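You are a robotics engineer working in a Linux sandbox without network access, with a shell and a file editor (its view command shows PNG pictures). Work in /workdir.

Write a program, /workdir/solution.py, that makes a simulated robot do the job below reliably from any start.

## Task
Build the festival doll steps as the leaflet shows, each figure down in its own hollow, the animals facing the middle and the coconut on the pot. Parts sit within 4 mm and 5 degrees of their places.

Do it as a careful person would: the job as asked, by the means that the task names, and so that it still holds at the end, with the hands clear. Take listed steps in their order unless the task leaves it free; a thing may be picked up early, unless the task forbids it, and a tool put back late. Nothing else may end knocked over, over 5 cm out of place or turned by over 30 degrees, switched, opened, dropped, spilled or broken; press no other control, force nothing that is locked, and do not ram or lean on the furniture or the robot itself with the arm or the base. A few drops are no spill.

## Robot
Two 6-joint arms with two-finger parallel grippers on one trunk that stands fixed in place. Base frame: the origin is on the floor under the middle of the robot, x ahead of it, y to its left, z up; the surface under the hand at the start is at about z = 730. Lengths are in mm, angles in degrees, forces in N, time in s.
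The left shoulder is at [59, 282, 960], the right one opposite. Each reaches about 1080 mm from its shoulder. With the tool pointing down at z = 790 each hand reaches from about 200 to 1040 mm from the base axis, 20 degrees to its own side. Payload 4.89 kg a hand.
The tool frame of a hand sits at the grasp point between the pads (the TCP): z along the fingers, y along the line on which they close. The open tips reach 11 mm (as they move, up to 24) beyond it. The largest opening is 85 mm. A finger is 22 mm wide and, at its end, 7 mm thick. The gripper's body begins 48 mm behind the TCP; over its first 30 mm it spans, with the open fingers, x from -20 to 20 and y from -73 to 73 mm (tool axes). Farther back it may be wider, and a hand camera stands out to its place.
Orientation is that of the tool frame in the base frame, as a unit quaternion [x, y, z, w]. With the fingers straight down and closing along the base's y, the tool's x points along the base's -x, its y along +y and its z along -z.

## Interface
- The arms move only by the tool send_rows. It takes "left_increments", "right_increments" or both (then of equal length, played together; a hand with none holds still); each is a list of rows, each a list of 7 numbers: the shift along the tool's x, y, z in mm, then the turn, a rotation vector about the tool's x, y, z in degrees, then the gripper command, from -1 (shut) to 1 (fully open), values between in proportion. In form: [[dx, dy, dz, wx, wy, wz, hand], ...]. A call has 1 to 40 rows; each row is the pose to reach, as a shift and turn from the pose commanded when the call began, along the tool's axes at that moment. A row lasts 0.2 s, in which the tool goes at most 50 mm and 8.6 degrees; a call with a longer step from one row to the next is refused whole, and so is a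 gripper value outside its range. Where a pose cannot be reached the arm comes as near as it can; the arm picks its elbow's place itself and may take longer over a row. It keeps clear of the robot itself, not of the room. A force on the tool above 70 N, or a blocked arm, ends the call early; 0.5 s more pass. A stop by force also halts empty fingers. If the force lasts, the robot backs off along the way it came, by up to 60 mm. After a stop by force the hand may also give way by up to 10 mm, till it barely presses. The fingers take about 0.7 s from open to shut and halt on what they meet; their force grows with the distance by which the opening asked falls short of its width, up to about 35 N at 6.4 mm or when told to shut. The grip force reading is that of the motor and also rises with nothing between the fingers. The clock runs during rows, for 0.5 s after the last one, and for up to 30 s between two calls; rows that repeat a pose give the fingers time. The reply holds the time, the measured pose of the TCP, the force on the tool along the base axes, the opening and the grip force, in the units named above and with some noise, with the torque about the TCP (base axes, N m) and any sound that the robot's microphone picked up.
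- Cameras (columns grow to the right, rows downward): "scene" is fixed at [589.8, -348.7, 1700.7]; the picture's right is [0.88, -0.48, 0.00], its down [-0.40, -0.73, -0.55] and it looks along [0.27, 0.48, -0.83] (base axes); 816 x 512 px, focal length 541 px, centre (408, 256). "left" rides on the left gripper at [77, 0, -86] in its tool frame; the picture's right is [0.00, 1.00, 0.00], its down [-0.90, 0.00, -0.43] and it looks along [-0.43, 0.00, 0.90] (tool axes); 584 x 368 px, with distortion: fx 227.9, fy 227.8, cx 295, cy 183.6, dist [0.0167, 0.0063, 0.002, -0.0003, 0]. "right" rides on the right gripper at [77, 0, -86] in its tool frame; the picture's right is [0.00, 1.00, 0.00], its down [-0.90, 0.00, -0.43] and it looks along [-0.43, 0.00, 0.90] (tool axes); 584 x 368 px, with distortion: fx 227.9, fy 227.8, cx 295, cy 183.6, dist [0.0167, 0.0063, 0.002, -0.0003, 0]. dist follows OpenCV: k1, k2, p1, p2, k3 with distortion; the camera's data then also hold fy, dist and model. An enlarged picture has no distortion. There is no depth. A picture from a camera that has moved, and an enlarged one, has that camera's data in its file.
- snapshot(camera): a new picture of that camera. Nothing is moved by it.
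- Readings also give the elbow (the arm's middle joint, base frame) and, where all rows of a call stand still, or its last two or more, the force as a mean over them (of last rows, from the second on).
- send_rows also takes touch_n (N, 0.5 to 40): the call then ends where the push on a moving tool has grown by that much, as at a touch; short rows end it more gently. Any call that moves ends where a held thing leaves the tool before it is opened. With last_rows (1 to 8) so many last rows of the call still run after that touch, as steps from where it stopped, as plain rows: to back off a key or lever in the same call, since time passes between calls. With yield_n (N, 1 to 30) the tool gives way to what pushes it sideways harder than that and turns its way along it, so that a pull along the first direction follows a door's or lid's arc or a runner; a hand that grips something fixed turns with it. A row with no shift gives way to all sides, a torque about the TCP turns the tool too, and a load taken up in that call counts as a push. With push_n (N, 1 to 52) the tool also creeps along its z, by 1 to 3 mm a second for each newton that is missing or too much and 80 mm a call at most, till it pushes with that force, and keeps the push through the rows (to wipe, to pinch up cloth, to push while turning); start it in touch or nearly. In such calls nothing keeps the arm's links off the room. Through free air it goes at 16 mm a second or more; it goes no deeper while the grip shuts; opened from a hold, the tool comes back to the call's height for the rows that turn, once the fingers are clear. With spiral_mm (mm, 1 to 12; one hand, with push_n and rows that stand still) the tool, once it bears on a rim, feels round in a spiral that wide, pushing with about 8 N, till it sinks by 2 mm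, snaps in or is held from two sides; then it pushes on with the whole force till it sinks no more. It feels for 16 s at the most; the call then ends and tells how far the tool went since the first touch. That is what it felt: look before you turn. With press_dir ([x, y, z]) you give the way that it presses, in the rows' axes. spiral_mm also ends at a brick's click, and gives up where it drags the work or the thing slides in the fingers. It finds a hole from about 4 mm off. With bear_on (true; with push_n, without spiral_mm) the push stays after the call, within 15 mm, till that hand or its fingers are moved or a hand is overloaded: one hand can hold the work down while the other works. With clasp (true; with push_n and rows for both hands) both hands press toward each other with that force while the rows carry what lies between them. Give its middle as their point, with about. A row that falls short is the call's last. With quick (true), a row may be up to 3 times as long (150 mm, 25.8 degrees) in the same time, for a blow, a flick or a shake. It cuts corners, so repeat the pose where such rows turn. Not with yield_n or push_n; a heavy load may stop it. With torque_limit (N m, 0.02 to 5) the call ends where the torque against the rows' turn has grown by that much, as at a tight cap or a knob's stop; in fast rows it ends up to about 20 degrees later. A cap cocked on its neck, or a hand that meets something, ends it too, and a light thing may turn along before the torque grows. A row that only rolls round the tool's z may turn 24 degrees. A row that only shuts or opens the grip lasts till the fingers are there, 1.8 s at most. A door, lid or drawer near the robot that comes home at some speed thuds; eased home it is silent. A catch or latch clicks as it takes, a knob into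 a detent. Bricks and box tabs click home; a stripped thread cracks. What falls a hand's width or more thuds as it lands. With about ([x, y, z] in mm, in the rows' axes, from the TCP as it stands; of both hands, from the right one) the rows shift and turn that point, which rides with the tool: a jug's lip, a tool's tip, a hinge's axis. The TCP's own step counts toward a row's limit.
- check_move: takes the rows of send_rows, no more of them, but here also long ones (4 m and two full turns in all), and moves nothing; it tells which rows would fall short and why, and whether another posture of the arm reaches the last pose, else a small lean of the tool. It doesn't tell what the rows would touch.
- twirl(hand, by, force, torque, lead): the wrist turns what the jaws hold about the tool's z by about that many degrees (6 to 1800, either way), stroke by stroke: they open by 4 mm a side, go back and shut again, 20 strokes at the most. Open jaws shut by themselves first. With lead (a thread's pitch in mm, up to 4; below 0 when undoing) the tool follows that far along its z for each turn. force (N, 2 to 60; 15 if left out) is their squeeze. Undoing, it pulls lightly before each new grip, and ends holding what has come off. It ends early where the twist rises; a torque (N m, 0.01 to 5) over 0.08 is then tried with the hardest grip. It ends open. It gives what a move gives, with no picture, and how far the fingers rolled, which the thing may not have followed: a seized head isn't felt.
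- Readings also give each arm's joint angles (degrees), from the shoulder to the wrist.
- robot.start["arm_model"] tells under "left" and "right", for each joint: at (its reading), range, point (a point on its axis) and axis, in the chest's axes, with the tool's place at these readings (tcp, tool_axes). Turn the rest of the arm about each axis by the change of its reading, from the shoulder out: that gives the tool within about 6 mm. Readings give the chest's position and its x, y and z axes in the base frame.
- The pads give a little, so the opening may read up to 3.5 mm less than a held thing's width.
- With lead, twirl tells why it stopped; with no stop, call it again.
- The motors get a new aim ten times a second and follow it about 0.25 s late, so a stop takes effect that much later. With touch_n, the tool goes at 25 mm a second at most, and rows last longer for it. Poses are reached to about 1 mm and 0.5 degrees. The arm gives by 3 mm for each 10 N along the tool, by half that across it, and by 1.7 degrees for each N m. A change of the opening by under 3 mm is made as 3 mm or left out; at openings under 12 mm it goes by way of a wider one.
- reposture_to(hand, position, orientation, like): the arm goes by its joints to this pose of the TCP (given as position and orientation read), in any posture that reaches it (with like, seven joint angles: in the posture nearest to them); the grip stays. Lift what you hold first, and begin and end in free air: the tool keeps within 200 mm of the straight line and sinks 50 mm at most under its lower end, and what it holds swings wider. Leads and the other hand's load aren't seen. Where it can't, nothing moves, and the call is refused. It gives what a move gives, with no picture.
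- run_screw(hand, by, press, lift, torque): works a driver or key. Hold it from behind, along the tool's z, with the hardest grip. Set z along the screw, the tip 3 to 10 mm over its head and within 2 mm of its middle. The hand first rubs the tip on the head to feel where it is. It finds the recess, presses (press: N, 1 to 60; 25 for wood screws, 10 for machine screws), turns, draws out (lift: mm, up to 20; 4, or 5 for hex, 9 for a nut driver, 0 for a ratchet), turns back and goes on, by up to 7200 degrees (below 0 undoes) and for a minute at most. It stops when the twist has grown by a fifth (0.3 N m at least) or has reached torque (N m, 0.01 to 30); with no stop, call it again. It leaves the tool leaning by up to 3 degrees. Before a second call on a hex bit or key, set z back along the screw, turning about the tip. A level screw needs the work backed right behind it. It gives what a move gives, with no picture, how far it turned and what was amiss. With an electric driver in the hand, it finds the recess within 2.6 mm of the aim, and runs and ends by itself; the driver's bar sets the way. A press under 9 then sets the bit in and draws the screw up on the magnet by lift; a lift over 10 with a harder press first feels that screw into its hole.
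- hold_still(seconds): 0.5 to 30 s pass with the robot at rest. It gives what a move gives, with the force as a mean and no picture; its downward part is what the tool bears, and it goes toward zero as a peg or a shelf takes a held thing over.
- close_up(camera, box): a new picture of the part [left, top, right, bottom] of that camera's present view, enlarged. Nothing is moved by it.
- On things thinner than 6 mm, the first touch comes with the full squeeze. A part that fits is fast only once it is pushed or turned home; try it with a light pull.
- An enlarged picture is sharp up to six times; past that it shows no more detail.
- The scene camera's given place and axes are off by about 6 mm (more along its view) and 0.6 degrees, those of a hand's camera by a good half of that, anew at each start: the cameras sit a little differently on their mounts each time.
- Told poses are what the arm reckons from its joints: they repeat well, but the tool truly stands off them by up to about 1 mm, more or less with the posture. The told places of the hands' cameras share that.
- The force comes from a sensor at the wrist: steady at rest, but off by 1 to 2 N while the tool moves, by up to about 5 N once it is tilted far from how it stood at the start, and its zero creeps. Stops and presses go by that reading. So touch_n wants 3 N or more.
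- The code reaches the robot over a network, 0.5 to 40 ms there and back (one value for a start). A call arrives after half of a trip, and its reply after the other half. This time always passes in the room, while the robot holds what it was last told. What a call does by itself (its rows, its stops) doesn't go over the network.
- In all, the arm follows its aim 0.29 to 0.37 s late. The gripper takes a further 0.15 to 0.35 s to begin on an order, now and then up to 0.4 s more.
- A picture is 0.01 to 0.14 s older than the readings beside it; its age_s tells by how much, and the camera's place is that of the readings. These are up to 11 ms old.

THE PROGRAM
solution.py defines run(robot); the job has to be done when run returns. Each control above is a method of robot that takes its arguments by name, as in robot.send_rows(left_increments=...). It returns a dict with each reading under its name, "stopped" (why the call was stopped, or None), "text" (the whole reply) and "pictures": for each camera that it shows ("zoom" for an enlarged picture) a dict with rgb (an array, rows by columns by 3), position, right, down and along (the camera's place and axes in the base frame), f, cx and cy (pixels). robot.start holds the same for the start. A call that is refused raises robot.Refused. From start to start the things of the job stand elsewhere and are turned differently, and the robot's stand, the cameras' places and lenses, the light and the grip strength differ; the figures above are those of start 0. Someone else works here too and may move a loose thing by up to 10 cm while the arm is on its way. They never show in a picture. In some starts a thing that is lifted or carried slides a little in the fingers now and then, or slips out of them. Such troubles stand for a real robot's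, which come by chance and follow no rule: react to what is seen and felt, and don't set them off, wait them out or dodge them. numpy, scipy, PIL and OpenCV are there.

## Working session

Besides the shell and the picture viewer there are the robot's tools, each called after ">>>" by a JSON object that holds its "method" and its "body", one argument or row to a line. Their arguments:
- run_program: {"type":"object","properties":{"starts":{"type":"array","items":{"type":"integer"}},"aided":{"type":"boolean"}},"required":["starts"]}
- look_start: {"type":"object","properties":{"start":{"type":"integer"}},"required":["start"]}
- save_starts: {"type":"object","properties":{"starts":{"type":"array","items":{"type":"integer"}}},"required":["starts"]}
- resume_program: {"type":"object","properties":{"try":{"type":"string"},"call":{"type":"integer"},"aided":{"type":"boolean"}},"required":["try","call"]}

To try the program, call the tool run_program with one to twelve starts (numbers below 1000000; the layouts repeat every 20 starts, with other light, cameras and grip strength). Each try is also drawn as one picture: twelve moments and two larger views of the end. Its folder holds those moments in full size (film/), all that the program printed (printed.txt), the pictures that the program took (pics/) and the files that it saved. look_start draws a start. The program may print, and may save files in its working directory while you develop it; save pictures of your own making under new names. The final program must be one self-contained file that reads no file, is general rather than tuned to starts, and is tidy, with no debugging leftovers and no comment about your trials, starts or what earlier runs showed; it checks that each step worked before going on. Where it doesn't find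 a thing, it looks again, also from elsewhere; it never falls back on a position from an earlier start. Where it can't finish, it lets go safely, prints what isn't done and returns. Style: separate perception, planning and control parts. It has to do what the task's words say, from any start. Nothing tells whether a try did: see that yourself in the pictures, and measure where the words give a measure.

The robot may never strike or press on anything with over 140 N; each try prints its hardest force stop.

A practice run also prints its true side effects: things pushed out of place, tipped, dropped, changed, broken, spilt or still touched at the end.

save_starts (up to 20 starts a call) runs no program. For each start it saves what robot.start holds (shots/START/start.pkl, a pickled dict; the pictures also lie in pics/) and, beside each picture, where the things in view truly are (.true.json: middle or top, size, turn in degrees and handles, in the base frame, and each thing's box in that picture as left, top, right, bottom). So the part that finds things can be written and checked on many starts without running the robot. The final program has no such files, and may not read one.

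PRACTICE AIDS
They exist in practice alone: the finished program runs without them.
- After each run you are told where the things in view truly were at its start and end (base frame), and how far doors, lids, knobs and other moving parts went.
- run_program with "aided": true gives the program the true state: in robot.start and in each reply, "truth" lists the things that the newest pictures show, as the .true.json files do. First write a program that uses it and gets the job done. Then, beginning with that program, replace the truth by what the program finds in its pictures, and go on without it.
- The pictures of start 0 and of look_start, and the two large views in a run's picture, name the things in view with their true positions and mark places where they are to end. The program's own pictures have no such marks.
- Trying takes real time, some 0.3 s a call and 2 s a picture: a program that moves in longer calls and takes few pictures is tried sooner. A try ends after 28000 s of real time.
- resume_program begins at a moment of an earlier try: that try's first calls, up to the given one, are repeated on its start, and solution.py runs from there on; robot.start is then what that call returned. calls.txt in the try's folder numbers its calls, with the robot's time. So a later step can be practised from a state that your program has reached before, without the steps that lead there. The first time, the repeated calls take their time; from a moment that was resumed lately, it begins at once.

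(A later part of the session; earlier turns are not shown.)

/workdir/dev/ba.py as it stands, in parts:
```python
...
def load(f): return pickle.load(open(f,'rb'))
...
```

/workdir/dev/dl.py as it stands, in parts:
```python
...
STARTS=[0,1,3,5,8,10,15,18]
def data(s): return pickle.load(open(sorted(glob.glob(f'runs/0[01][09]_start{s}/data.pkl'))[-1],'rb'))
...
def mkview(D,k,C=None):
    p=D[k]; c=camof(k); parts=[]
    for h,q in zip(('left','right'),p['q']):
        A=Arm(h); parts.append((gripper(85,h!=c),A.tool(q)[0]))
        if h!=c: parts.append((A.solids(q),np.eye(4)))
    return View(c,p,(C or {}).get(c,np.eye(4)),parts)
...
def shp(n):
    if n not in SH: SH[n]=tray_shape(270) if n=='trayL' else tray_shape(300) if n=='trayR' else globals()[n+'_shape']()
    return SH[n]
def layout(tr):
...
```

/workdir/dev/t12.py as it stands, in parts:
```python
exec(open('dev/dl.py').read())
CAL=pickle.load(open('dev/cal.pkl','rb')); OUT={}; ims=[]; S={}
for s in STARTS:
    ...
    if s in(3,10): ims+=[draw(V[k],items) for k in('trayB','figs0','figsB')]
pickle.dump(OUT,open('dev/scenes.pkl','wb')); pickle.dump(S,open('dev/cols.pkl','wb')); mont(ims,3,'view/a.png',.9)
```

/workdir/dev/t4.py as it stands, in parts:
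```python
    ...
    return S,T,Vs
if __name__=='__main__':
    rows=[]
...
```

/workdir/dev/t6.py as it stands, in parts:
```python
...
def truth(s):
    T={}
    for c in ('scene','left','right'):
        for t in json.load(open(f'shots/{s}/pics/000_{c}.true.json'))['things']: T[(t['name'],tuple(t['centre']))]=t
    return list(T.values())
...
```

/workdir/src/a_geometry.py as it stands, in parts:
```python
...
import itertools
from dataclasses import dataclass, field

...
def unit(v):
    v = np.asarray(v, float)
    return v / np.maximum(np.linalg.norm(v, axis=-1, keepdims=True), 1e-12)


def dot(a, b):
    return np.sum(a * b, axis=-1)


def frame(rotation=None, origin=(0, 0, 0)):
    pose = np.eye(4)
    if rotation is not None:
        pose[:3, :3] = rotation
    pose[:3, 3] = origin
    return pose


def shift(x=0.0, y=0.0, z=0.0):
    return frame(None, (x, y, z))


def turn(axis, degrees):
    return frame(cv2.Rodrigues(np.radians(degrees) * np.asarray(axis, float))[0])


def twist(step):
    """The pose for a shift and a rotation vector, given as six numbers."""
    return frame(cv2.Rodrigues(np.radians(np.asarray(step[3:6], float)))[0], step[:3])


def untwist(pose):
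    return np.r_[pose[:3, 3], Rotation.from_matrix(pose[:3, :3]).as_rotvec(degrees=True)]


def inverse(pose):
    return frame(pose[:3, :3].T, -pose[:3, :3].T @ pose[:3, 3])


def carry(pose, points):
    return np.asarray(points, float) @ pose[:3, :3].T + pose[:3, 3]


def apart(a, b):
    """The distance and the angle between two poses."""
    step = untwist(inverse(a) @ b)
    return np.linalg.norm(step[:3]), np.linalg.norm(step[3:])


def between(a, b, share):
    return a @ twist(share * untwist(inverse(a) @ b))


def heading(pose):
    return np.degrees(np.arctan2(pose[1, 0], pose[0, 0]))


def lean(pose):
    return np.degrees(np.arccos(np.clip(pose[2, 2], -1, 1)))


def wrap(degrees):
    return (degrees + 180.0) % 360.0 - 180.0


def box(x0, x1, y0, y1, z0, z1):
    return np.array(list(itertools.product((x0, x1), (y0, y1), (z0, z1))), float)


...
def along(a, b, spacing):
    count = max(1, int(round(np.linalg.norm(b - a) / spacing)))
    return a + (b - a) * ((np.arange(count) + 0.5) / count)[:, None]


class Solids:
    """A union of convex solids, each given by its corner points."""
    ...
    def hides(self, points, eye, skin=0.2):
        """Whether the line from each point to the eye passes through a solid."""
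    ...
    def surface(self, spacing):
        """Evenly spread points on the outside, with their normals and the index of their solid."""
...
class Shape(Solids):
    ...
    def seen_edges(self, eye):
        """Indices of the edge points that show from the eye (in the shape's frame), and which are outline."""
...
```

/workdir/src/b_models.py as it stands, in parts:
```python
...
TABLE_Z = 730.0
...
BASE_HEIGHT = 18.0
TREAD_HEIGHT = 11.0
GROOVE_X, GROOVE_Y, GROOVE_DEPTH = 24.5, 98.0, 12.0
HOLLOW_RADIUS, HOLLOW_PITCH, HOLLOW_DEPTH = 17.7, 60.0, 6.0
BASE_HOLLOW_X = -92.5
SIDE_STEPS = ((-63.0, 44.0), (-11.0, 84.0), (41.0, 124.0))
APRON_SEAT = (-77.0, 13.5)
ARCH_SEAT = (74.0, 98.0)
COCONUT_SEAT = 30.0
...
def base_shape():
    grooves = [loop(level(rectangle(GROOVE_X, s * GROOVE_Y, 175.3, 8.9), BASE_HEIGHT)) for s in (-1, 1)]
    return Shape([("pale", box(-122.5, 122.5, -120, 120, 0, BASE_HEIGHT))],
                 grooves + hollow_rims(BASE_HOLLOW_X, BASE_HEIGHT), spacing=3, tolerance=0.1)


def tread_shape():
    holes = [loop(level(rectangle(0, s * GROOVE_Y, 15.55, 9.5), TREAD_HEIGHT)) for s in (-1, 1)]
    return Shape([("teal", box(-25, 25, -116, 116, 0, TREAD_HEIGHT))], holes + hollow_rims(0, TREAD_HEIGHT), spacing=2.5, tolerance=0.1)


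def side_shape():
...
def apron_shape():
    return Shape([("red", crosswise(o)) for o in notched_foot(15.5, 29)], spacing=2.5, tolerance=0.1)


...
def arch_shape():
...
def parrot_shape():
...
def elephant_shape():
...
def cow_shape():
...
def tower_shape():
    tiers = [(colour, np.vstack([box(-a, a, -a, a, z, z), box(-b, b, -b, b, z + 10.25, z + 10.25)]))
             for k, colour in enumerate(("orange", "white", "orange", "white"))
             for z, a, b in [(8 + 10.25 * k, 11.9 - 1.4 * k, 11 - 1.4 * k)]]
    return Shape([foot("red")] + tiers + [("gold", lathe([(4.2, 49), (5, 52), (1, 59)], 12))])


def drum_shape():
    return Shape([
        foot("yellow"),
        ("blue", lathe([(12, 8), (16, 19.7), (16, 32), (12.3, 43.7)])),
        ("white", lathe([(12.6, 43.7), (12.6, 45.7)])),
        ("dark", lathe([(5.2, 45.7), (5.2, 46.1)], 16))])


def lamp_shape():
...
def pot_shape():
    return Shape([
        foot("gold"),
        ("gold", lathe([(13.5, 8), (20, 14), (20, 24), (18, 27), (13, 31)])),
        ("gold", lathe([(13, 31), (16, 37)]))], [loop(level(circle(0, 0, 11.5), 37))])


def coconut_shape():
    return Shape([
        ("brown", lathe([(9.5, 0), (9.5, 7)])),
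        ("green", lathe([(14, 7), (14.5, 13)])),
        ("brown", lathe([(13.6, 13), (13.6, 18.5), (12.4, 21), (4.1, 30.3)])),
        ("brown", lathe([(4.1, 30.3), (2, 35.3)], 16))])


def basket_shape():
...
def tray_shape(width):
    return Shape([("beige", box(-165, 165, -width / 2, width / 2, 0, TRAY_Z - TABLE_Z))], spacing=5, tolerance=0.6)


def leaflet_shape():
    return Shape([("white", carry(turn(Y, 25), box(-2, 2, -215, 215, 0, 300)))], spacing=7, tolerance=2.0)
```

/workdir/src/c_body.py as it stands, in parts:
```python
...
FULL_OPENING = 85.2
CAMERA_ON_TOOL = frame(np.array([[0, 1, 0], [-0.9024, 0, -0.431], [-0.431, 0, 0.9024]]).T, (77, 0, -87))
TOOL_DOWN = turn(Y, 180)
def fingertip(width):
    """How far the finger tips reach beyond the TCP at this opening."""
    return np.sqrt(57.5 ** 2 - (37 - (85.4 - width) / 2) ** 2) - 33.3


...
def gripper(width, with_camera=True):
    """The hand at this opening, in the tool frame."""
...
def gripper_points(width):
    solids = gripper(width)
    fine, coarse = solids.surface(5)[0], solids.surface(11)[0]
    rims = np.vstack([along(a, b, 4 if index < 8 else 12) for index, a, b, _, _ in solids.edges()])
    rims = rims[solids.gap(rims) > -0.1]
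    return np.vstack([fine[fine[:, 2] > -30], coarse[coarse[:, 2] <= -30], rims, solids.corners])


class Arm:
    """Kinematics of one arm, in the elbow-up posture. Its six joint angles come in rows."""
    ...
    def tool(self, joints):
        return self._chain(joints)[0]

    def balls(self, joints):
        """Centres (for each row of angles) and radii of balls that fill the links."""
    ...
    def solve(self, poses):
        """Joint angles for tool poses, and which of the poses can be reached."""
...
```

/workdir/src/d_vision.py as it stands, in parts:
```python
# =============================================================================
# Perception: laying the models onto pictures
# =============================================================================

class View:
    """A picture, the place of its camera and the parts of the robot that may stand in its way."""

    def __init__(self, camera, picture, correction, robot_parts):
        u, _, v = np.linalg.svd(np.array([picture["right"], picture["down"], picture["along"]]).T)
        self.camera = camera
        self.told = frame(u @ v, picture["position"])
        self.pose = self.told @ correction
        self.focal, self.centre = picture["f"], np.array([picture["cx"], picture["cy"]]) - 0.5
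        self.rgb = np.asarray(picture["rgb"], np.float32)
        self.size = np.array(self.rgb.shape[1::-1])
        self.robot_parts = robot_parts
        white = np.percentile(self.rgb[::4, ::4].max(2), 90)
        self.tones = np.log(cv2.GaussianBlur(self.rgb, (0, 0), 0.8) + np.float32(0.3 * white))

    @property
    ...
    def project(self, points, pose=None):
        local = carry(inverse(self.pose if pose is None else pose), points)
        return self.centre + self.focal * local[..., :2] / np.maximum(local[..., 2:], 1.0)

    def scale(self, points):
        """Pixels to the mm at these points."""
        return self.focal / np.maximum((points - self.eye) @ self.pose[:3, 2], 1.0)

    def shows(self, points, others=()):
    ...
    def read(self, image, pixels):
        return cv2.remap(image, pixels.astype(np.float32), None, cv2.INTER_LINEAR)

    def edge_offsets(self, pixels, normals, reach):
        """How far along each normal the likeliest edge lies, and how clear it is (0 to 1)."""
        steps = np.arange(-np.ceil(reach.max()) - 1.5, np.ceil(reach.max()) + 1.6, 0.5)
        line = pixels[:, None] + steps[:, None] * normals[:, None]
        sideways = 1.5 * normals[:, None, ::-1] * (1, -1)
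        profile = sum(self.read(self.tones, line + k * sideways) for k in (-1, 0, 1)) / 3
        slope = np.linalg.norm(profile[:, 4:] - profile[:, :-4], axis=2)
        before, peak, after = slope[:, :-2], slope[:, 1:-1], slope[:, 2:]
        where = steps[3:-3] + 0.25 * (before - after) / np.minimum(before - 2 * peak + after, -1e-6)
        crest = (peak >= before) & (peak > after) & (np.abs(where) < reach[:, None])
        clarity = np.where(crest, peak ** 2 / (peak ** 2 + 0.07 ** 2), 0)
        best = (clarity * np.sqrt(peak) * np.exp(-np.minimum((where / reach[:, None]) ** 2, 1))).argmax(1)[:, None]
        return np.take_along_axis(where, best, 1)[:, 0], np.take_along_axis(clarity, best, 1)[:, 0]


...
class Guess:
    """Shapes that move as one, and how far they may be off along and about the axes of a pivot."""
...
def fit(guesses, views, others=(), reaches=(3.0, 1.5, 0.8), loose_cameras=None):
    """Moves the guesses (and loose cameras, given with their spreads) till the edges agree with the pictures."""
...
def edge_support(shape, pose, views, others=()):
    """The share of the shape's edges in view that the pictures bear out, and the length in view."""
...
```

View /workdir/view/a.png

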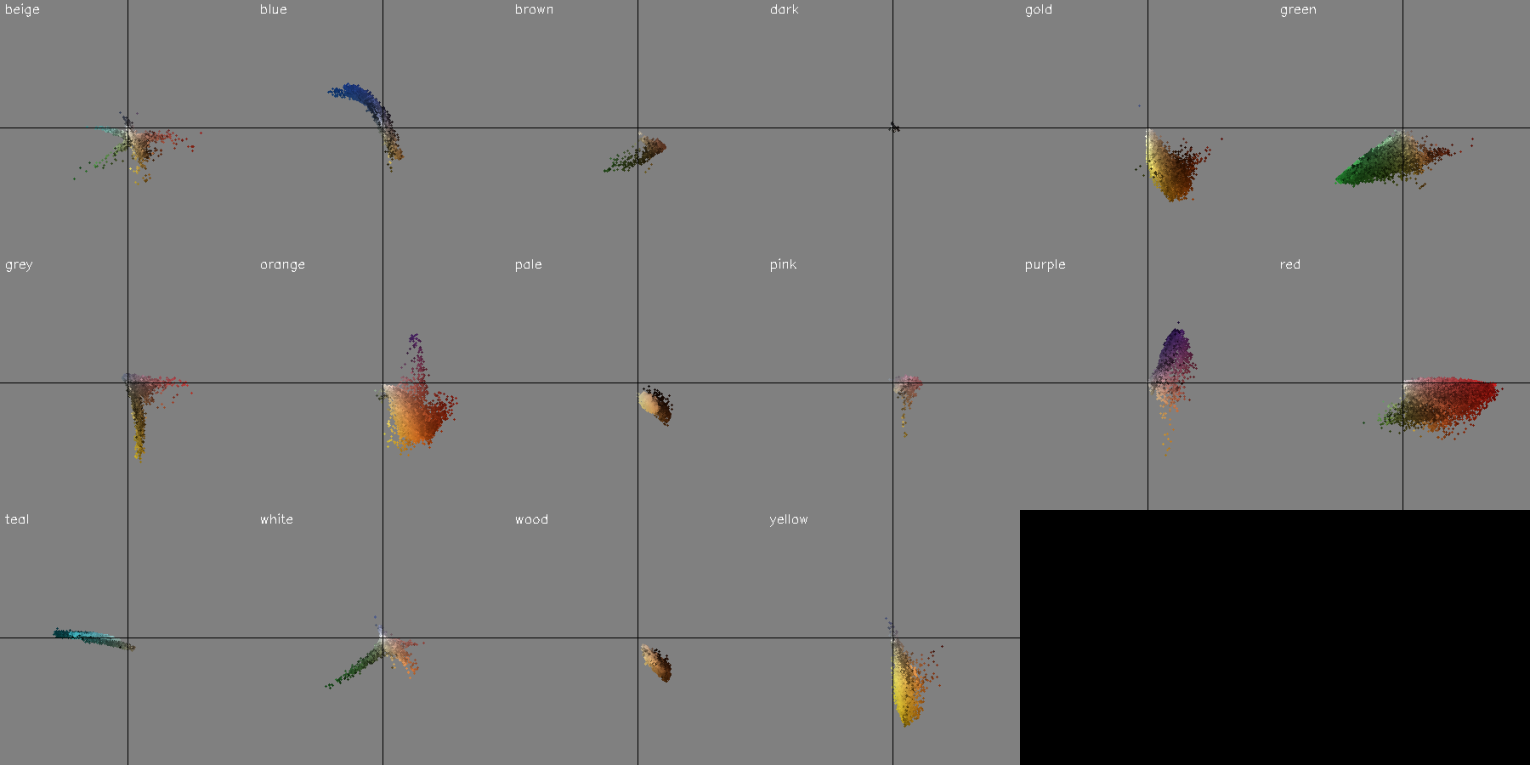

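```bash
cd /workdir; python3 - <<'E'
s=open('/workdir/src/d_vision.py').read()
s=s.replace('''class View:
''','''# Each colour is a stretch in the plane of log(red / green) and log(blue / green), with its
# width, and a range of log brightness.
COLOURS = {
    "beige": ((0.05, -0.15), (0.10, -0.21), 0.07, (-0.8, 1)),
    "pale": ((0.20, -0.31), (0.34, -0.46), 0.07, (-1.2, 1)),
    "wood": ((0.22, -0.32), (0.42, -0.62), 0.08, (-2, 1)),
    "brown": ((0.26, -0.24), (0.45, -0.38), 0.07, (-2, -0.5)),
    "gold": ((0.15, -0.68), (0.42, -0.95), 0.15, (-2, 1)),
    "yellow": ((0.12, -0.58), (0.25, -1.20), 0.12, (-1.4, 1)),
    "orange": ((0.40, -0.48), (0.65, -0.80), 0.15, (-1.2, 1)),
    "red": ((0.55, -0.10), (1.40, -0.20), 0.14, (-2, 1)),
    "green": ((-0.30, -0.40), (-0.95, -0.90), 0.17, (-2, 1)),
    "teal": ((-0.35, 0.02), (-1.10, 0.08), 0.10, (-2, 1)),
    "blue": ((-0.15, 0.30), (-0.60, 0.65), 0.14, (-2, 1)),
    "purple": ((0.22, 0.28), (0.50, 0.85), 0.14, (-2, 1)),
    "grey": ((0.00, 0.06), (0.10, -0.06), 0.07, (-1.7, -0.25)),
    "white": ((0.00, 0.00), (0.04, -0.08), 0.06, (-0.7, 1)),
    "pink": ((0.22, -0.03), (0.45, -0.03), 0.08, (-1.2, 1)),
    "dark": ((0.00, 0.00), (0.00, -0.02), 0.10, (-3, -0.3)),
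}
DIRECTIONS = 8


class View:
''')
s=s.replace('''        white = np.percentile(self.rgb[::4, ::4].max(2), 90)
        self.tones = np.log(cv2.GaussianBlur(self.rgb, (0, 0), 0.8) + np.float32(0.3 * white))
''','''        self.smooth = cv2.GaussianBlur(self.rgb, (0, 0), 0.8) / np.float32(np.percentile(self.rgb[::4, ::4].max(2), 90) + 1)
        self.tones = np.log(self.smooth + np.float32(0.3))
        self.atlases = {}
''')
s=s.replace('''    def edge_offsets(''','''    @functools.cached_property
    def colours(self):
        """For each colour, how well each pixel agrees with it (0 to 1)."""
        red, green, blue = np.log(self.smooth + np.float32(0.08)).transpose(2, 0, 1)
        u, v, light = red - green, blue - green, (red + green + blue) / 3
        maps = []
        for (u0, v0), (u1, v1), width, (darkest, brightest) in COLOURS.values():
            du, dv = u1 - u0, v1 - v0
            share = np.clip(((u - u0) * du + (v - v0) * dv) / (du * du + dv * dv), 0, 1)
            off = ((u - u0 - share * du) ** 2 + (v - v0 - share * dv) ** 2) / width ** 2
            maps.append(np.exp(-0.5 * (off + ((light - np.clip(light, darkest, brightest)) / 0.2) ** 2)))
        return np.array(maps, np.float32)

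    def atlas(self, slack):
        """The colour maps, then maps of the edges of each direction, all forgiving this many pixels."""
        if slack not in self.atlases:
            gx, gy = (cv2.Sobel(self.tones, cv2.CV_32F, *order, scale=0.25) for order in ((1, 0), (0, 1)))
            xx, yy, xy = (gx * gx).sum(2), (gy * gy).sum(2), (gx * gy).sum(2)
            strength = (xx + yy) / (xx + yy + 0.12 ** 2)
            disc = cv2.getStructuringElement(cv2.MORPH_ELLIPSE, (2 * slack - 1, 2 * slack - 1))
            maps = [cv2.blur(colour, (slack | 1, slack | 1)) for colour in self.colours]
            for angle in np.arange(DIRECTIONS) * 2 * np.pi / DIRECTIONS:
                agree = ((xx - yy) * float(np.cos(angle)) + 2 * xy * float(np.sin(angle))) / (xx + yy + 1e-9)
                edges = cv2.GaussianBlur(cv2.dilate(strength * np.maximum(agree, 0) ** 2, disc), (0, 0), 0.4 * slack)
                maps.append(edges - 0.5 * cv2.blur(edges, (8 * slack + 1, 8 * slack + 1)))
            atlas = np.array(maps, np.float32)
            atlas[:, [0, -1]] = atlas[:, :, [0, -1]] = 0
            self.atlases[slack] = atlas
        return self.atlases[slack]

    def edge_offsets(''')
s+='''

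def colour_support(shape, pose, views, others=()):
    """The share of the shape's surface in view that has its colour."""
    found, count = 0.0, 0
    for view in views:
        faces, channels = stencil(shape, bearing(shape, pose, view))[:2]
        points = carry(pose, faces)
        shown = view.shows(points, others)
        column, row = view.project(points[shown]).round().astype(int).T
        found += np.sqrt(view.colours[channels[shown], row, column]).sum()
        count += shown.sum()
    return found / max(count, 1)


def bearing(shape, pose, view):
    """Roughly where the camera stands, seen from the shape."""
    return tuple(np.round(5 * unit(carry(inverse(pose), view.eye) - shape.middle)))


@functools.lru_cache(4000)
def stencil(shape, direction):
    """What to expect from one side: face points and points just outside, with their colours, and edge points."""
    rng = np.random.default_rng(0)
    eye = shape.middle + unit(direction) * (300 + shape.radius)
    channel = np.array([list(COLOURS).index(name) for name in shape.face_colours])
    facing = np.maximum(dot(shape.face_normals, unit(eye - shape.face_points)), 0) + 1e-6
    faces = rng.choice(len(facing), 90, p=facing / facing.sum())
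    faces = faces[~shape.hides(shape.face_points[faces], eye)][:60]
    edges, outline = shape.seen_edges(eye)
    sight = unit(eye - shape.edge_points[edges])
    sideways = np.cross(shape.edge_tangents[edges], sight)
    length = np.linalg.norm(sideways, axis=1)
    rim = rng.choice(len(edges), 60, p=length * outline / np.sum(length * outline))
    outward = unit(sideways[rim]) * np.sign(dot(sideways[rim], shape.edge_normals[edges[rim]].sum(1)))[:, None]
    halo = shape.edge_points[edges[rim]] + (2.5 + 0.05 * shape.radius) * outward
    halo = halo[~shape.hides(halo - 100 * sight[rim], eye)][:30]
    nearest = np.linalg.norm(np.cross(halo[:, None] - shape.face_points[faces], unit(direction)), axis=2).argmin(1)
    edges = edges[rng.choice(len(edges), 90, p=length / length.sum())]
    return shape.face_points[faces], channel[faces], halo, channel[faces][nearest], shape.edge_points[edges], shape.edge_tangents[edges]


def scan(shape, view, poses, shifts, slack):
    """Scores the shape in each of the poses, moved by each of the shifts, forgiving `slack` mm."""
    scores = np.zeros((len(poses), len(shifts)))
    middles = carry(poses[0], shape.middle) + shifts
    pixels = view.project(middles)
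    inside = np.flatnonzero(((pixels > 0) & (pixels < view.size)).all(1))
    cells = np.unique((shifts[inside] + 60) // 120, axis=0, return_inverse=True)[1].ravel()
    width, height = view.size
    for cell in np.unique(cells):
        members = inside[cells == cell]
        centre = shifts[members].mean(0)
        wanted = slack * view.scale(middles[members].mean(0))
        atlas = view.atlas(min((1, 2, 3, 5, 8, 12), key=lambda size: abs(size - wanted))).ravel()
        moves = ((shifts[members] - centre) @ view.pose[:3, :3]).astype(np.float32)
        for k, pose in enumerate(poses):
            pose = shift(*centre) @ pose
            faces, colours, halo, halo_colours, edges, tangents = stencil(shape, bearing(shape, pose, view))
            run = view.project(carry(pose, edges + tangents)) - view.project(carry(pose, edges))
            direction = np.round(np.arctan2(run[:, 0], -run[:, 1]) * DIRECTIONS / np.pi).astype(int) % DIRECTIONS
            channels = np.r_[colours, halo_colours, len(COLOURS) + direction]
            weights = np.r_[np.full(len(faces), 0.5 / len(faces)), np.full(len(halo), -0.3 / max(len(halo), 1)), np.full(len(edges), 1 / len(edges))]
            x, y, z = carry(inverse(view.pose) @ pose, np.vstack([faces, halo, edges])).astype(np.float32).T
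            zoom = np.float32(view.focal) / np.maximum(z + moves[:, 2:], 1)
            column = np.clip((x + moves[:, :1]) * zoom + np.float32(view.centre[0] + 0.5), 0, width - 1).astype(np.int32)
            row = np.clip((y + moves[:, 1:2]) * zoom + np.float32(view.centre[1] + 0.5), 0, height - 1).astype(np.int32)
            scores[k, members] = atlas.take((channels.astype(np.int32) * height + row) * width + column) @ weights.astype(np.float32)
    return scores


def grid(middle, first, second, step):
    """Points about the middle, out to the two given vectors either way."""
    a, b = (np.linspace(-1, 1, 2 * int(round(np.linalg.norm(v) / step)) + 1) for v in (first, second))
    return (middle + a[:, None, None] * first + b[:, None] * second).reshape(-1, 3)


def likely_poses(shape, views, rests, fold, places, step, count):
    """The best few poses of a shape that lies in one of its rests, turned anyhow, on one of the places."""
    found = []
    for view, rest in itertools.product(views, rests):
        period = 360 / fold if fold and lean(rest) < 1 else 360 * (lean(rest) >= 1)
        swing = min(30.0, np.degrees(1.6 * step / shape.radius))
        poses = [turn(Z, yaw) @ rest for yaw in np.linspace(0, period, int(np.ceil(period / swing)) or 1, endpoint=False)]
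        scores = scan(shape, view, poses, places, 0.6 * step)
        for _ in range(2 * count):
            k, j = np.unravel_index(scores.argmax(), scores.shape)
            if scores[k, j] > 0.15:
                found.append((scores[k, j], view, poses[k], places[j], swing if period else 0))
            alike = np.array([apart(poses[k], pose)[1] < 2.5 * swing for pose in poses])
            scores[np.ix_(alike, np.linalg.norm(places - places[j], axis=1) < 2.5 * step)] = 0
    refined = []
    for _, view, pose, place, swing in sorted(found, key=lambda entry: -entry[0])[:4 * count]:
        poses = [turn(Z, yaw) @ pose for yaw in np.unique(np.linspace(-swing, swing, 7))]
        shifts = grid(np.zeros(3), 1.2 * step * X, 1.2 * step * Y, 0.3 * step)
        scores = scan(shape, view, [shift(*place) @ pose for pose in poses], shifts, 0.25 * step)
        k, j = np.unravel_index(scores.argmax(), scores.shape)
        refined.append((scores[k, j], shift(*place + shifts[j]) @ poses[k]))
    best = []
    for _, pose in sorted(refined, key=lambda entry: -entry[0]):
        if not any(distance < step and angle < 12 for distance, angle in (apart(pose, other) for other in best)):
            best.append(pose)
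    return best[:count]
'''
open('/workdir/src/d_vision.py','w').write(s)
s=open('/workdir/src/a_geometry.py').read()
s=s.replace('''    step = untwist(inverse(a) @ b)
    return np.linalg.norm(step[:3]), np.linalg.norm(step[3:])''','''    cosine = (np.sum(a[:3, :3] * b[:3, :3]) - 1) / 2
    return np.linalg.norm(a[:3, 3] - b[:3, 3]), np.degrees(np.arccos(np.clip(cosine, -1, 1)))''')
open('/workdir/src/a_geometry.py','w').write(s)
E
cat > dev/t14.py <<'E'
exec(open('dev/dl.py').read())
CAL=pickle.load(open('dev/cal.pkl','rb')); SC=pickle.load(open('dev/scenes.pkl','rb'))
FOLD=dict(base=1,tread=2,side=1,apron=2,arch=1,trayL=2,trayR=2,elephant=1,drum=0,lamp=0,pot=0,coconut=0,parrot=1,cow=1,basket=6,tower=4,leaflet=1)
names=sys.argv[1].split(',') if sys.argv[1]!='all' else list(FOLD); keys=sys.argv[2].split(',') if len(sys.argv)>2 else None
for n in names:
  line=[]; tt=0
  for s in STARTS:
    D=data(s); C=CAL[s][0]; L=SC[s]; sh=shp(n); true=[T for m,T in L if m==n]; left=n in('base','tread','side','apron','trayL','leaflet')
    V=[mkview(D,k,C) for k in keys or(('wideL','trayB') if left else('wideR','figsB'))]
    step=5 if sh.radius<60 else 8; z=730 if n in('base','trayL','trayR','leaflet') else 738
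    P=grid(np.array([860 if n!='leaflet' else 1100,400 if left else -100,z]),220*X,(300 if left else 200)*Y,step)
    t0=time.time(); c=likely_poses(sh,V,[np.eye(4)],FOLD[n],P,step,len(true)+3); res=[]
    for T in c:
        g=Guess([(sh,T)],T,(3,3,1.5,.3,.3,3 if sh.radius>60 else 10)); fit([g],V,reaches=(3,1.5,.8)); e=edge_support(sh,g.pose,V)[0]; k=colour_support(sh,g.pose,V)
        f=FOLD[n]; hit=[i for i,U in enumerate(true) if apart(U,g.pose)[0]<4 and (f==0 or abs(wrap((heading(U)-heading(g.pose))*f))/f<7)]
        res.append((e*k,hit,e,k))
        if n=='leaflet' and len(res)==1: print(g.pose[:3,3],heading(g.pose),e,k)
    tt+=time.time()-t0
    tq=[max([r[0] for r in res if i in r[1]]+[0]) for i in range(len(true))]; fq=max([r[0] for r in res if not r[1]]+[0])
    line.append('/'.join(f'{100*q:.0f}' for q in tq)+f'|{100*fq:.0f}')
  print(n.ljust(9),'  '.join(line),f'{tt/8:.1f}s')
E
python3 dev/t14.py all
```

```text
base      69|58  63|54  61|54  66|47  63|41  74|61  72|59  77|64 5.7s
tread     0/82/84|56  0/88/88|43  0/81/79|45  0/83/84|53  0/81/82|45  0/88/81|53  0/88/87|58  82/86/87|54 2.3s
side      67/54|34  75/60|34  60/52|33  66/54|40  69/58|31  61/53|26  67/55|37  68/55|60 3.6s
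apron     56|42  64|44  53|42  56|45  59|44  58|49  62|47  60|42 2.9s
arch      65|34  68|27  72|31  60|27  69|26  64|32  71|28  59|25 4.7s
trayL     0|21  0|36  22|23  0|32  0|26  0|25  0|25  0|28 4.0s
trayR     58|48  51|46  54|53  45|48  51|48  47|42  54|53  51|43 2.9s
elephant  39/41|17  43/46|19  47/48|31  35/39|20  43/41|17  44/43|20  42/42|10  32/36|14 2.7s
drum      47|16  46|9  56|15  38|10  52|9  49|18  50|21  37|20 0.9s
lamp      65/59|41  62/62|36  69/71|39  57/57|29  66/67|40  65/66|43  61/70|35  58/59|37 0.9s
pot       67|35  67|26  68|27  58|26  67|28  73|34  57|32  58|27 1.1s
coconut   58|17  0|18  0|18  0|17  0|18  59|24  0|27  0|18 1.1s
parrot    50/56|34  52/57|33  56/55|35  37/44|31  50/53|35  51/55|38  50/52|35  39/47|31 3.0s
cow       54/53|27  54/56|30  57/61|37  46/49|27  56/58|29  51/49|44  60/57|45  51/50|22 2.7s
basket    0|46  45|42  50|28  34|27  43|39  44|11  44|10  0|35 1.2s
tower     41|14  42|29  49|35  35|13  44|31  41|29  45|30  34|25 1.4s
[1076.05  442.04  731.58] 12.349540541363847 0.7163337256892763 0.5964434250541355
[1112.52  367.82  729.82] -169.85293641475008 0.7833815166556551 0.7438017527262369
[1122.68  508.52  729.02] 25.56814662856928 0.9233060297309069 0.6911480196060673
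[1110.33  481.47  728.67] 17.17814568840038 0.8485401568151839 0.7284104318329783
[1079.28  379.54  729.52] 24.73425862037295 0.5754899521462128 0.7028028609904837
[1158.05  486.35  729.44] 14.373292015979283 0.9331261026450162 0.6885042190551758
[1078.02  424.45  729.88] 7.624503395075149 0.7617131137352675 0.5821874080560147
[1115.79  476.78  730.33] 7.42309731065232 0.8168989380954347 0.6213218935074345
leaflet   |43  |59  |64  |62  |48  |64  |44  |54 5.2s
```

```bash
cd /workdir; cat >> src/b_models.py <<'E'


def blocks_shape(thickness):
    """The small blocks between which a board stands on its tray."""
    return Solids([box(-thickness / 2 - 10, thickness / 2 + 10, y - 9, y + 9, 0, 13) for y in (-62, 62)])


@dataclass
class Pinch:
    """Where the pads may close on a thing: about a point (x, y, z), with the line of closing turned from y."""
    point: tuple
    width: float
    depths: tuple
    turns: tuple = (0, 180)
    tilts: tuple = tuple(range(0, 81, 10))
    cost: float = 0.0
    in_hollows: bool = False


@dataclass(eq=False)
class Kind:
    """A sort of thing. `fold` counts the turns about z that leave it alike (0: round); `entry` is how
    far it sinks at its place; `blocks` is how its blocks on the tray are turned."""
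    name: str
    shape: Shape
    fold: int
    count: int = 1
    entry: float = HOLLOW_DEPTH
    pinches: tuple = ()
    blocks: float = None

    @property
    def is_figure(self):
        return self.shape.radius < 60

    @property
    def spins(self):
        return [turn(Z, yaw) for yaw in np.arange(0, 360, 360 / (self.fold or len(ALL_ROUND)))]


ALL_ROUND = tuple(range(0, 360, 20))
IN_HOLLOWS = dict(width=31.6, depths=(4.2,), tilts=(0,), in_hollows=True)

BASE = Kind("base", base_shape(), 1, pinches=[Pinch((BASE_HOLLOW_X, y, BASE_HEIGHT), **IN_HOLLOWS) for y in (30, -30)])
SIDE = Kind("side", side_shape(), 1, 2, GROOVE_DEPTH, blocks=90, pinches=[
    Pinch((x, 0, z), 8, (14, 4), cost=cost) for x, z, cost in ((-8, 70, 0), (35, 108, 0.5), (65, 105, 1), (-55, 30, 2))])
APRON = Kind("apron", apron_shape(), 1, 1, 30.5, blocks=0, pinches=[
    Pinch((0, y, 20), 7, (12, 4), (90, 270), cost=abs(y) / 30) for y in (0, -35, 35)])
ARCH = Kind("arch", arch_shape(), 1, 1, 26, blocks=0, pinches=[
    Pinch((0, 100 * np.cos(a), 30 + 70 * np.sin(a)), 7, (14, 5), (90, 270), tuple(range(0, 91, 10)), abs(np.cos(a)))
    for a in np.radians(np.arange(15, 166, 15))])
TREAD = Kind("tread", tread_shape(), 2, 3, 9.5, [Pinch((0, y, TREAD_HEIGHT), **IN_HOLLOWS) for y in (30, -30)])
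PARROT = Kind("parrot", parrot_shape(), 1, 2, pinches=[
    Pinch((0, 0, 30), 14.8, (9, 4)), Pinch((3, 0, 37), 13.8, (5,), cost=1), Pinch((6, 0, 44), 11.8, (4,), cost=3)])
ELEPHANT = Kind("elephant", elephant_shape(), 1, 2, pinches=[
    Pinch((-6, 0, 33), 18.8, (9, 4)), Pinch((-6, 0, 38), 18.8, (4,), cost=1.5)])
COW = Kind("cow", cow_shape(), 1, 2, pinches=[Pinch((-6, 0, 29), 15, (9, 4)), Pinch((-6, 0, 33), 15, (4,), cost=1.5)])
TOWER = Kind("tower", tower_shape(), 4, pinches=[Pinch((0, 0, 28), 21, (6,), (0, 90, 180, 270))])
DRUM = Kind("drum", drum_shape(), 0, pinches=[Pinch((0, 0, 26), 32, (9, 4), ALL_ROUND)])
POT = Kind("pot", pot_shape(), 0, pinches=[Pinch((0, 0, 20), 40, (7, 4), ALL_ROUND)])
LAMP = Kind("lamp", lamp_shape(), 0, 2, pinches=[Pinch((0, 0, 34), 26, (11, 5), ALL_ROUND)])
BASKET = Kind("basket", basket_shape(), 6, pinches=[Pinch((0, 0, 21), 32, (8, 4), tuple(range(0, 360, 15)))])
COCONUT = Kind("coconut", coconut_shape(), 0, 1, 7, [Pinch((0, 0, 14), 28.6, (4, 2), ALL_ROUND)])
BOARD_TRAY = Kind("tray of boards", tray_shape(270), 2)
FIGURE_TRAY = Kind("tray of figures", tray_shape(300), 2)
LEAFLET = Kind("leaflet", leaflet_shape(), 1)

KEPT_ON = {BOARD_TRAY: (TREAD, APRON, SIDE),
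           FIGURE_TRAY: (ARCH, POT, LAMP, DRUM, BASKET, TOWER, ELEPHANT, PARROT, COW, COCONUT)}


@dataclass(eq=False)
class Place:
    """Where a thing belongs: its pose on the place that bears it, or on the base."""
    name: str
    kind: Kind
    offset: np.ndarray
    bearer: "Place" = None
    thing: "Thing" = None


def leaflet_places():
    """The places in the order of the leaflet's steps."""
    floor = BASE_HEIGHT - GROOVE_DEPTH
    places = [Place(f"{name} side", SIDE, shift(GROOVE_X, y, floor)) for name, y in (("left", GROOVE_Y), ("right", -GROOVE_Y))]
    places += [Place(kind.name, kind, shift(GROOVE_X + x, 0, floor + z)) for kind, (x, z) in ((ARCH, ARCH_SEAT), (APRON, APRON_SEAT))]
    low, middle, top = (Place(f"{name} tread", TREAD, shift(GROOVE_X + x, 0, floor + z))
                        for name, (x, z) in zip(("low", "middle", "top"), SIDE_STEPS))
    places += [low, middle, top]
    for tread, centre, flank in ((top, POT, PARROT), (middle, TOWER, ELEPHANT), (low, DRUM, COW), (None, BASKET, LAMP)):
        row = shift(0, 0, TREAD_HEIGHT - HOLLOW_DEPTH) if tread else shift(BASE_HOLLOW_X, 0, BASE_HEIGHT - HOLLOW_DEPTH)
        inner = Place(centre.name, centre, row, tread)
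        places += [inner] + [Place(f"{name} {flank.name}", flank, row @ shift(0, s * HOLLOW_PITCH) @ turn(Z, -90 * s), tread)
                             for name, s in (("left", 1), ("right", -1))]
        if centre is POT:
            places.append(Place("coconut", COCONUT, shift(0, 0, COCONUT_SEAT), inner))
    return places
E
cat > src/e_world.py <<'E'


# =============================================================================
# Perception: keeping track of the things
# =============================================================================

GOOD_MATCH = 0.27
RESTING_SPREAD = (3, 3, 1.2, 0.3, 0.3, 3)


@dataclass(eq=False)
class Thing:
    kind: Kind
    pose: np.ndarray

    @property
    def part(self):
        return self.kind.shape, self.pose

    @property
    def middle(self):
        return carry(self.pose, self.kind.shape.middle)

    def corners(self, margin=0.0):
        low, high = self.kind.shape.low - margin, self.kind.shape.high + margin
        return carry(self.pose, box(*np.c_[low, high].ravel()))


class World:
    """What is known of the things on the table."""

    def __init__(self):
        self.things = []
        self.places = leaflet_places()
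        self.fixtures = [(Solids([box(560, 1400, -700, 1000, TABLE_Z - 40, TABLE_Z)]), np.eye(4))]
        self.unexplored = [(Solids([box(600, 1400, -700, 1000, TABLE_Z, TABLE_Z + 140)]), np.eye(4))]

    def all(self, *kinds):
        return [thing for thing in self.things if thing.kind in kinds]

    @property
    def base(self):
        return self.all(BASE)[0]

    @property
    def stand(self):
        return [self.base] + [place.thing for place in self.places if place.thing]

    def loose(self, kind):
        return [thing for thing in self.all(kind) if thing not in self.stand]

    def parts(self, without=()):
        return [thing.part for thing in self.things if thing not in without]

    def obstacles(self, without=()):
        return self.parts(without) + self.fixtures + self.unexplored

    def seat(self, place):
        if place.bearer is None:
            return self.base.pose @ place.offset
        return (place.bearer.thing.pose if place.bearer.thing else self.seat(place.bearer)) @ place.offset

    def seats(self, place):
        return [self.seat(place) @ spin for spin in place.kind.spins]

    def nearest_seat(self, place, pose):
        return min(self.seats(place), key=lambda seat: apart(seat, pose)[1])

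    def move_stand(self, motion):
        for thing in self.stand:
            thing.pose = motion @ thing.pose

    def on_floor(self, points, without=()):
        """The points, set onto whatever level top lies there."""
        points = np.array(points, float)
        points[:, 2] = TABLE_Z
        for thing in self.all(BOARD_TRAY, FIGURE_TRAY, BASE, TREAD):
            if thing not in without and lean(thing.pose) < 5:
                shape, local = thing.kind.shape, carry(inverse(thing.pose), points)
                over = ((local > shape.low) & (local < shape.high))[:, :2].all(1)
                points[over, 2] = np.maximum(points[over, 2], thing.pose[2, 3] + shape.high[2])
        return points

    def is_taken(self, kind, pose, without=()):
        """Whether a thing at this pose would lie inside another one."""
        points = carry(pose, kind.shape.face_points[::5])
        for other in self.things:
            if other not in without and np.linalg.norm(other.middle - points.mean(0)) < other.kind.shape.radius + kind.shape.radius:
                inside = other.kind.shape.gap(carry(inverse(other.pose), points)) < -1
                if inside.mean() > (0.3 if other.kind in (BASE, TREAD) else 0.06):
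                    return True
        return False


class Perception:
    """Takes pictures and finds the things in them."""

    def __init__(self, robot, hands, world):
        self.robot, self.hands, self.world = robot, hands, world
        self.corrections = {name: np.eye(4) for name in robot.start["pictures"]}
        self.whole = {name: View(name, picture, np.eye(4), []) for name, picture in robot.start["pictures"].items()}

    def look(self, camera, points=None):
        """A new picture, enlarged about the points."""
        whole = self.whole[camera]
        low, high = np.zeros(2), whole.size
        if points is not None:
            told = self.hands[camera].pose @ CAMERA_ON_TOOL if camera in self.hands else whole.told
            pixels = np.clip(whole.project(points, told @ self.corrections[camera]), 0, whole.size)
            size = np.minimum(np.maximum(np.ptp(pixels, axis=0) + 8, whole.size / 5), whole.size)
            low = np.clip((pixels.min(0) + pixels.max(0) - size) / 2, 0, whole.size - size)
            high = low + size
        picture = self.robot.close_up(camera=camera, box=[float(v) for v in (*low, *high)])["pictures"]["zoom"]
        robot_parts = [(gripper(round(hand.width) + 1, name != camera), hand.pose) for name, hand in self.hands.items()]
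        robot_parts += [(hand.arm.solids(hand.joints), np.eye(4)) for name, hand in self.hands.items() if name != camera]
        return View(camera, picture, self.corrections[camera], robot_parts)

    def match(self, kind, pose, views, without=()):
        """How well the pictures bear out such a thing at this pose (0 to 1), or None if it hardly shows."""
        others = self.world.parts(without)
        edges, length = edge_support(kind.shape, pose, views, others)
        return edges * colour_support(kind.shape, pose, views, others) if length > 1.5 * kind.shape.radius else None

    def calibrate(self, camera, views):
        """Finds how a hand's camera sits on its mount, from several views of the base."""
        base = Guess([self.world.base.part], self.world.base.pose, (10, 10, 1, 0.15, 0.15, 3))
        step = fit([base], views, reaches=(12, 9, 6, 4, 2, 1, 0.8), loose_cameras={camera: (4, 4, 10, 0.5, 0.5, 0.5)})[camera]
        if edge_support(BASE.shape, base.pose, views)[0] < 0.65:
            return False
        self.corrections[camera] = self.corrections[camera] @ twist(step)
        self.world.base.pose = base.pose
        return True

    def candidates(self, kind, views, places, step, rests, count, without=()):
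        """Likely poses of such a thing, fitted to the pictures."""
        spread = RESTING_SPREAD[:5] + (10 if kind.is_figure else 3,)
        others = self.world.parts(without)
        for pose in likely_poses(kind.shape, views, rests, kind.fold, places, step, count):
            guess = Guess([(kind.shape, pose)], shift(*carry(pose, kind.shape.middle)), spread)
            fit([guess], views, others)
            yield guess.pose

    def best(self, kind, poses, views, without=()):
        """The free pose that the pictures bear out best, if it is good enough."""
        rated = [(self.match(kind, pose, views, without) or 0, k) for k, pose in enumerate(poses)
                 if not self.world.is_taken(kind, pose, without)]
        return poses[max(rated)[1]] if rated and max(rated)[0] > GOOD_MATCH else None

    def discover(self, kind, views, middle, first, second):
        """Adds the missing things of a kind that stand upright in the area; tells whether all are known now."""
        if len(self.world.all(kind)) < kind.count:
            step = 5 if kind.is_figure else 9
            places = grid(middle, first, second, step)
            if kind.pinches and kind is not BASE:
                places = self.world.on_floor(places, self.world.all(TREAD))
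            poses = list(self.candidates(kind, views, places, step, [np.eye(4)], kind.count + 3))
            while len(self.world.all(kind)) < kind.count and (pose := self.best(kind, poses, views)) is not None:
                self.world.things.append(Thing(kind, pose))
                if kind.blocks is not None:
                    self.world.fixtures.append((blocks_shape(8), pose @ turn(Z, kind.blocks)))
        return len(self.world.all(kind)) == kind.count

    def locate(self, thing, views):
        """Corrects the pose of a thing that should be about where it was; tells whether it is there."""
        spread = RESTING_SPREAD[:5] + (6 if thing.kind.is_figure else 2,)
        guess = Guess([thing.part], shift(*thing.middle), spread)
        fit([guess], views, self.world.parts([thing]), (4, 2.5, 1.5, 0.8))
        if (self.match(thing.kind, guess.pose, views, [thing]) or 0) < GOOD_MATCH:
            return False
        thing.pose = guess.pose
        return True

    def stand_guess(self, place):
        """The parts of the stand that tell where a place is."""
        things = [thing for thing in self.world.stand if thing is not place.thing
                  and (not thing.kind.is_figure or place.bearer and thing is place.bearer.thing)]
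        return things, Guess([thing.part for thing in things], shift(*self.world.seat(place)[:3, 3]), (3, 3, 1.5, 0.3, 0.3, 1))

    def measure(self, hand, place, views):
        """Corrects the poses of the held thing and of the stand; tells whether the pictures bear them out."""
        thing = hand.load
        things, stand = self.stand_guess(place)
        held = Guess([thing.part], hand.pose @ shift(0, 0, 12), (3, 0.5, 2, 0.6, 4, 0.6))
        loose = {view.camera: (1.5, 1.5, 1.5, 0.25, 0.25, 0.25) for view in views if view.camera != hand.name}
        fit([held, stand], views, self.world.parts(things + [thing]), (4, 2.5, 1.5, 0.8, 0.8), loose)
        self.world.move_stand(stand.motion)
        hand.regard(held.pose)
        return (self.match(thing.kind, thing.pose, views, [thing]) or 0) > GOOD_MATCH

    def is_seated(self, place, views):
        """Measures a thing on its place and tells whether it sits as it should."""
        thing = place.thing
        things, stand = self.stand_guess(place)
        guess = Guess([thing.part], thing.pose, (2, 2, 0.8, 0.5, 0.5, 3))
        fit([guess, stand], views, self.world.parts(things + [thing]))
        self.world.move_stand(stand.motion)
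        thing.pose = guess.pose
        distance, angle = apart(self.world.nearest_seat(place, thing.pose), thing.pose)
        askew = angle if thing.kind.fold else lean(thing.pose)
        return distance < 3 and askew < 4 and (self.match(thing.kind, thing.pose, views, [thing]) or 0) > GOOD_MATCH
E
cat > src/f_planning.py <<'E'


# =============================================================================
# Planning
# =============================================================================

RELEASE_GAP = 7.0
LIFT = 22.0
TRAVEL_ROOM = 18.0


@dataclass(eq=False)
class Grasp:
    """The tool's pose in the frame of a thing, the width there, and how far back the fingers are clear of it."""
    pose: np.ndarray
    width: float
    back: float
    cost: float


@functools.cache
def grasps_of(kind):
    found = []
    for pinch in kind.pinches:
        fingers = gripper_points(round(pinch.width + 3))
        for tilt, roll, depth, yaw in itertools.product(pinch.tilts, (0, 180), pinch.depths, pinch.turns):
            pose = shift(*pinch.point) @ aimed(yaw, tilt, roll) @ shift(0, 0, depth - fingertip(pinch.width))
            if tilt == 0 and roll or not pinch.in_hollows and kind.shape.gap(carry(pose, fingers)).min() < 0:
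                continue
            local = carry(inverse(pose), kind.shape.edge_points)
            back = np.clip(fingertip(pinch.width) - local[np.abs(local[:, 0]) < 16, 2].min() + 14, 36, 70)
            cost = pinch.cost + (tilt / 35) ** 2 + roll / 360 + pinch.depths.index(depth)
            found.append(Grasp(pose, pinch.width, back, cost))
    return found


def aimed(azimuth, tilt, roll):
    """The tool pointing down, tilted toward the azimuth and rolled."""
    return turn(Z, azimuth) @ turn(Y, -tilt) @ TOOL_DOWN @ turn(Z, roll)


def looking_at(target, distance, azimuth, tilt, roll):
    """The tool's pose at which its camera has the target just clear of the fingers."""
    return shift(*target) @ aimed(azimuth, tilt, roll) @ shift(*-carry(CAMERA_ON_TOOL, distance * unit((0, -0.1, 1))))


def hover_shift(kind, base_pose):
    """From a thing's seat to where it waits for a look."""
    ahead = 8.0 if kind is TREAD or kind.is_figure else 0.0
    return (kind.entry + 9) * Z - ahead * base_pose[:3, 0]


class Room:
    """Obstacles, and how near an arm comes to them."""

    def __init__(self, parts):
        self.parts = parts
        corners = [carry(pose, solids.corners) for solids, pose in parts]
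        self.bounds = [(c.min(0), c.max(0)) for c in corners]

    def gaps(self, points, limit):
        gaps = np.full(len(points), limit, np.float32)
        low, high = points.min(0) - limit, points.max(0) + limit
        x, y, z = np.ascontiguousarray(points.T)
        for (solids, pose), (a, b) in zip(self.parts, self.bounds):
            if (a < high).all() and (b > low).all():
                near = np.flatnonzero((z < b[2] + limit) & (y > a[1] - limit) & (y < b[1] + limit) & (x > a[0] - limit) & (x < b[0] + limit))
                for some in np.split(near, np.arange(20000, len(near), 20000)) if len(near) else ():
                    gaps[some] = np.minimum(gaps[some], solids.gap(carry(inverse(pose), points[some])))
        return gaps

    def clearance(self, arm, joints, points, limit):
        """For each row of joint angles, the least gap to the links and to the given points of the tool frame."""
        tools = arm.tool(joints).astype(np.float32)
        swept = np.asarray(points, np.float32) @ tools[:, :3, :3].transpose(0, 2, 1) + tools[:, None, :3, 3]
        centres, radii = arm.balls(joints)
        links = self.gaps(centres.reshape(-1, 3), limit + radii.max()).reshape(len(tools), -1) - radii
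        return np.minimum(self.gaps(swept.reshape(-1, 3), limit).reshape(len(tools), -1).min(1), links.min(1))

    def blocks_sight(self, eyes, target):
        blocked = np.zeros(len(eyes), bool)
        for solids, pose in self.parts:
            blocked |= solids.hides(carry(inverse(pose), eyes), carry(inverse(pose), target))
        return blocked


def body_of(hand, joints=None):
    """An arm with its hand, as obstacles."""
    joints = hand.joints if joints is None else joints
    return [(hand.arm.solids(joints), np.eye(4)), (gripper(round(max(hand.width, hand.opening))), hand.arm.tool(joints)[0])]


def load_points(kind, grasp):
    return carry(inverse(grasp.pose), np.vstack([kind.shape.edge_points[::4], kind.shape.face_points[::6]]))


class Planner:
    """Chooses hands, grasps, places to look from and ways through the room."""

    def __init__(self, hands, world):
        self.hands, self.world = hands, world

    def other(self, hand):
        return next(other for other in self.hands.values() if other is not hand)

    def swept_points(self, hand):
        widths = {round(hand.width)} | (set() if hand.load else {round(hand.opening)})
        points = [gripper_points(width)[::2] for width in widths]
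        return np.vstack(points + ([load_points(hand.load.kind, hand.grasp)] if hand.load else []))

    def route(self, hand, target, mind_other=True):
        """Joint angles of the corners of a free way to the target pose, or None."""
        arm, points = hand.arm, self.swept_points(hand)
        room = Room(self.world.obstacles([hand.load]) + (body_of(self.other(hand)) if mind_other else []))
        (start, goal), reachable = arm.solve([hand.pose, target])
        room_at = room.clearance(arm, [start, goal], points, TRAVEL_ROOM)
        if not reachable[1] or room_at[1] < -1:
            return None

        def is_free(a, b):
            joints = np.linspace(a, b, int(np.abs(b - a) @ (1.3, 1.3, 0.9, 0.45, 0.35, 0.2)) + 2)
            tools = arm.tool(joints)
            needed = np.full(len(joints), TRAVEL_ROOM - 0.5)
            for end, gap in zip((hand.pose, target), room_at):
                needed = np.minimum(needed, gap - 1 + 0.1 * np.linalg.norm(tools[:, :3, 3] - end[:3, 3], axis=1))
            return all((room.clearance(arm, joints[k::4], points, TRAVEL_ROOM) >= needed[k::4]).all() for k in range(min(4, len(joints))))

        def exits(joints, pose):
            raised = [joints + angle * np.array([0, -1, 0, -1, 0, 0]) for angle in (3, 6, 10, 15)]
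            straight = [arm.solve(way) for d in (40, 90) for way in (shift(0, 0, d) @ pose, pose @ shift(0, 0, -d))]
            ways = [[joints]] + [[joints, via] for via in raised] + [[joints, via[0]] for via, ok in straight if ok[0]]
            ways = [way for way in ways if is_free(way[0], way[-1])]
            higher = [way + [way[-1] + angle * np.array([0, -1, 0.4, -0.6, 0, 0])] for way in ways[1:] for angle in (8, 16)]
            return ways + higher

        if is_free(start, goal):
            return [start, goal]
        ways = [out + back[::-1] for out, back in itertools.product(exits(start, hand.pose), exits(goal, target))]
        ways.sort(key=lambda way: np.sum(np.max(np.abs(np.diff(way, axis=0)) * (3, 3, 2, 1, 1, 1), axis=1)) + 10 * len(way))
        checked = {}
        for way in ways:
            if all(checked[key] if (key := (*a, *b)) in checked else checked.setdefault(key, is_free(a, b)) for a, b in zip(way, way[1:])):
                return way
        return None

    def viewpoint(self, hand, target, wishes):
        """The first of the wished (distance, azimuth, tilt, roll) from which the hand can look at the target."""
        room = Room(self.world.obstacles([hand.load]) + (body_of(self.other(hand)) if self.other(hand).load else []))
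        for wish in wishes:
            pose = looking_at(target, *wish)
            joints, reachable = hand.arm.solve(pose)
            if reachable[0] and joints[0, 2] > 18 and room.clearance(hand.arm, joints, gripper_points(85), 20)[0] > 15:
                return pose
        return None

    def station_costs(self, arm, kind, poses, grasps, rise, room):
        """The cost of taking or leaving a thing at each of the poses (rows) by each of the grasps (columns)."""
        tools = (np.array(poses)[:, None] @ np.array([grasp.pose for grasp in grasps])).reshape(-1, 4, 4)
        widths, backs = np.tile([(round(grasp.width + RELEASE_GAP), grasp.back) for grasp in grasps], (len(poses), 1)).T
        _, first, copies = np.unique(np.c_[(tools.reshape(-1, 16) * 20 + 0.013).round(), widths], axis=0, return_index=True, return_inverse=True)
        tools, widths, backs = tools[first], widths[first], backs[first]
        stops = np.tile(tools, (4, 1, 1, 1))
        stops[1, :, :3, 3] += rise
        stops[2:, :, :3, 3] -= np.multiply.outer((0.4, 1.0), backs[:, None] * tools[:, :3, 2])
        joints, reachable = arm.solve(stops)
        strain = arm.strain(joints).reshape(4, -1).max(0)
        joints = joints.reshape(4, -1, 6)
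        alive = reachable.reshape(4, -1).all(0) & (np.ptp(joints, axis=0).max(1) < 40)
        gaps = np.full(len(tools), 8.0)
        for stop, width in itertools.product(joints, np.unique(widths)):
            some = np.flatnonzero(alive & (widths == width))
            if len(some):
                gaps[some] = np.minimum(gaps[some], room.clearance(arm, stop[some], gripper_points(int(width)), 8))
                alive &= gaps > 1.2
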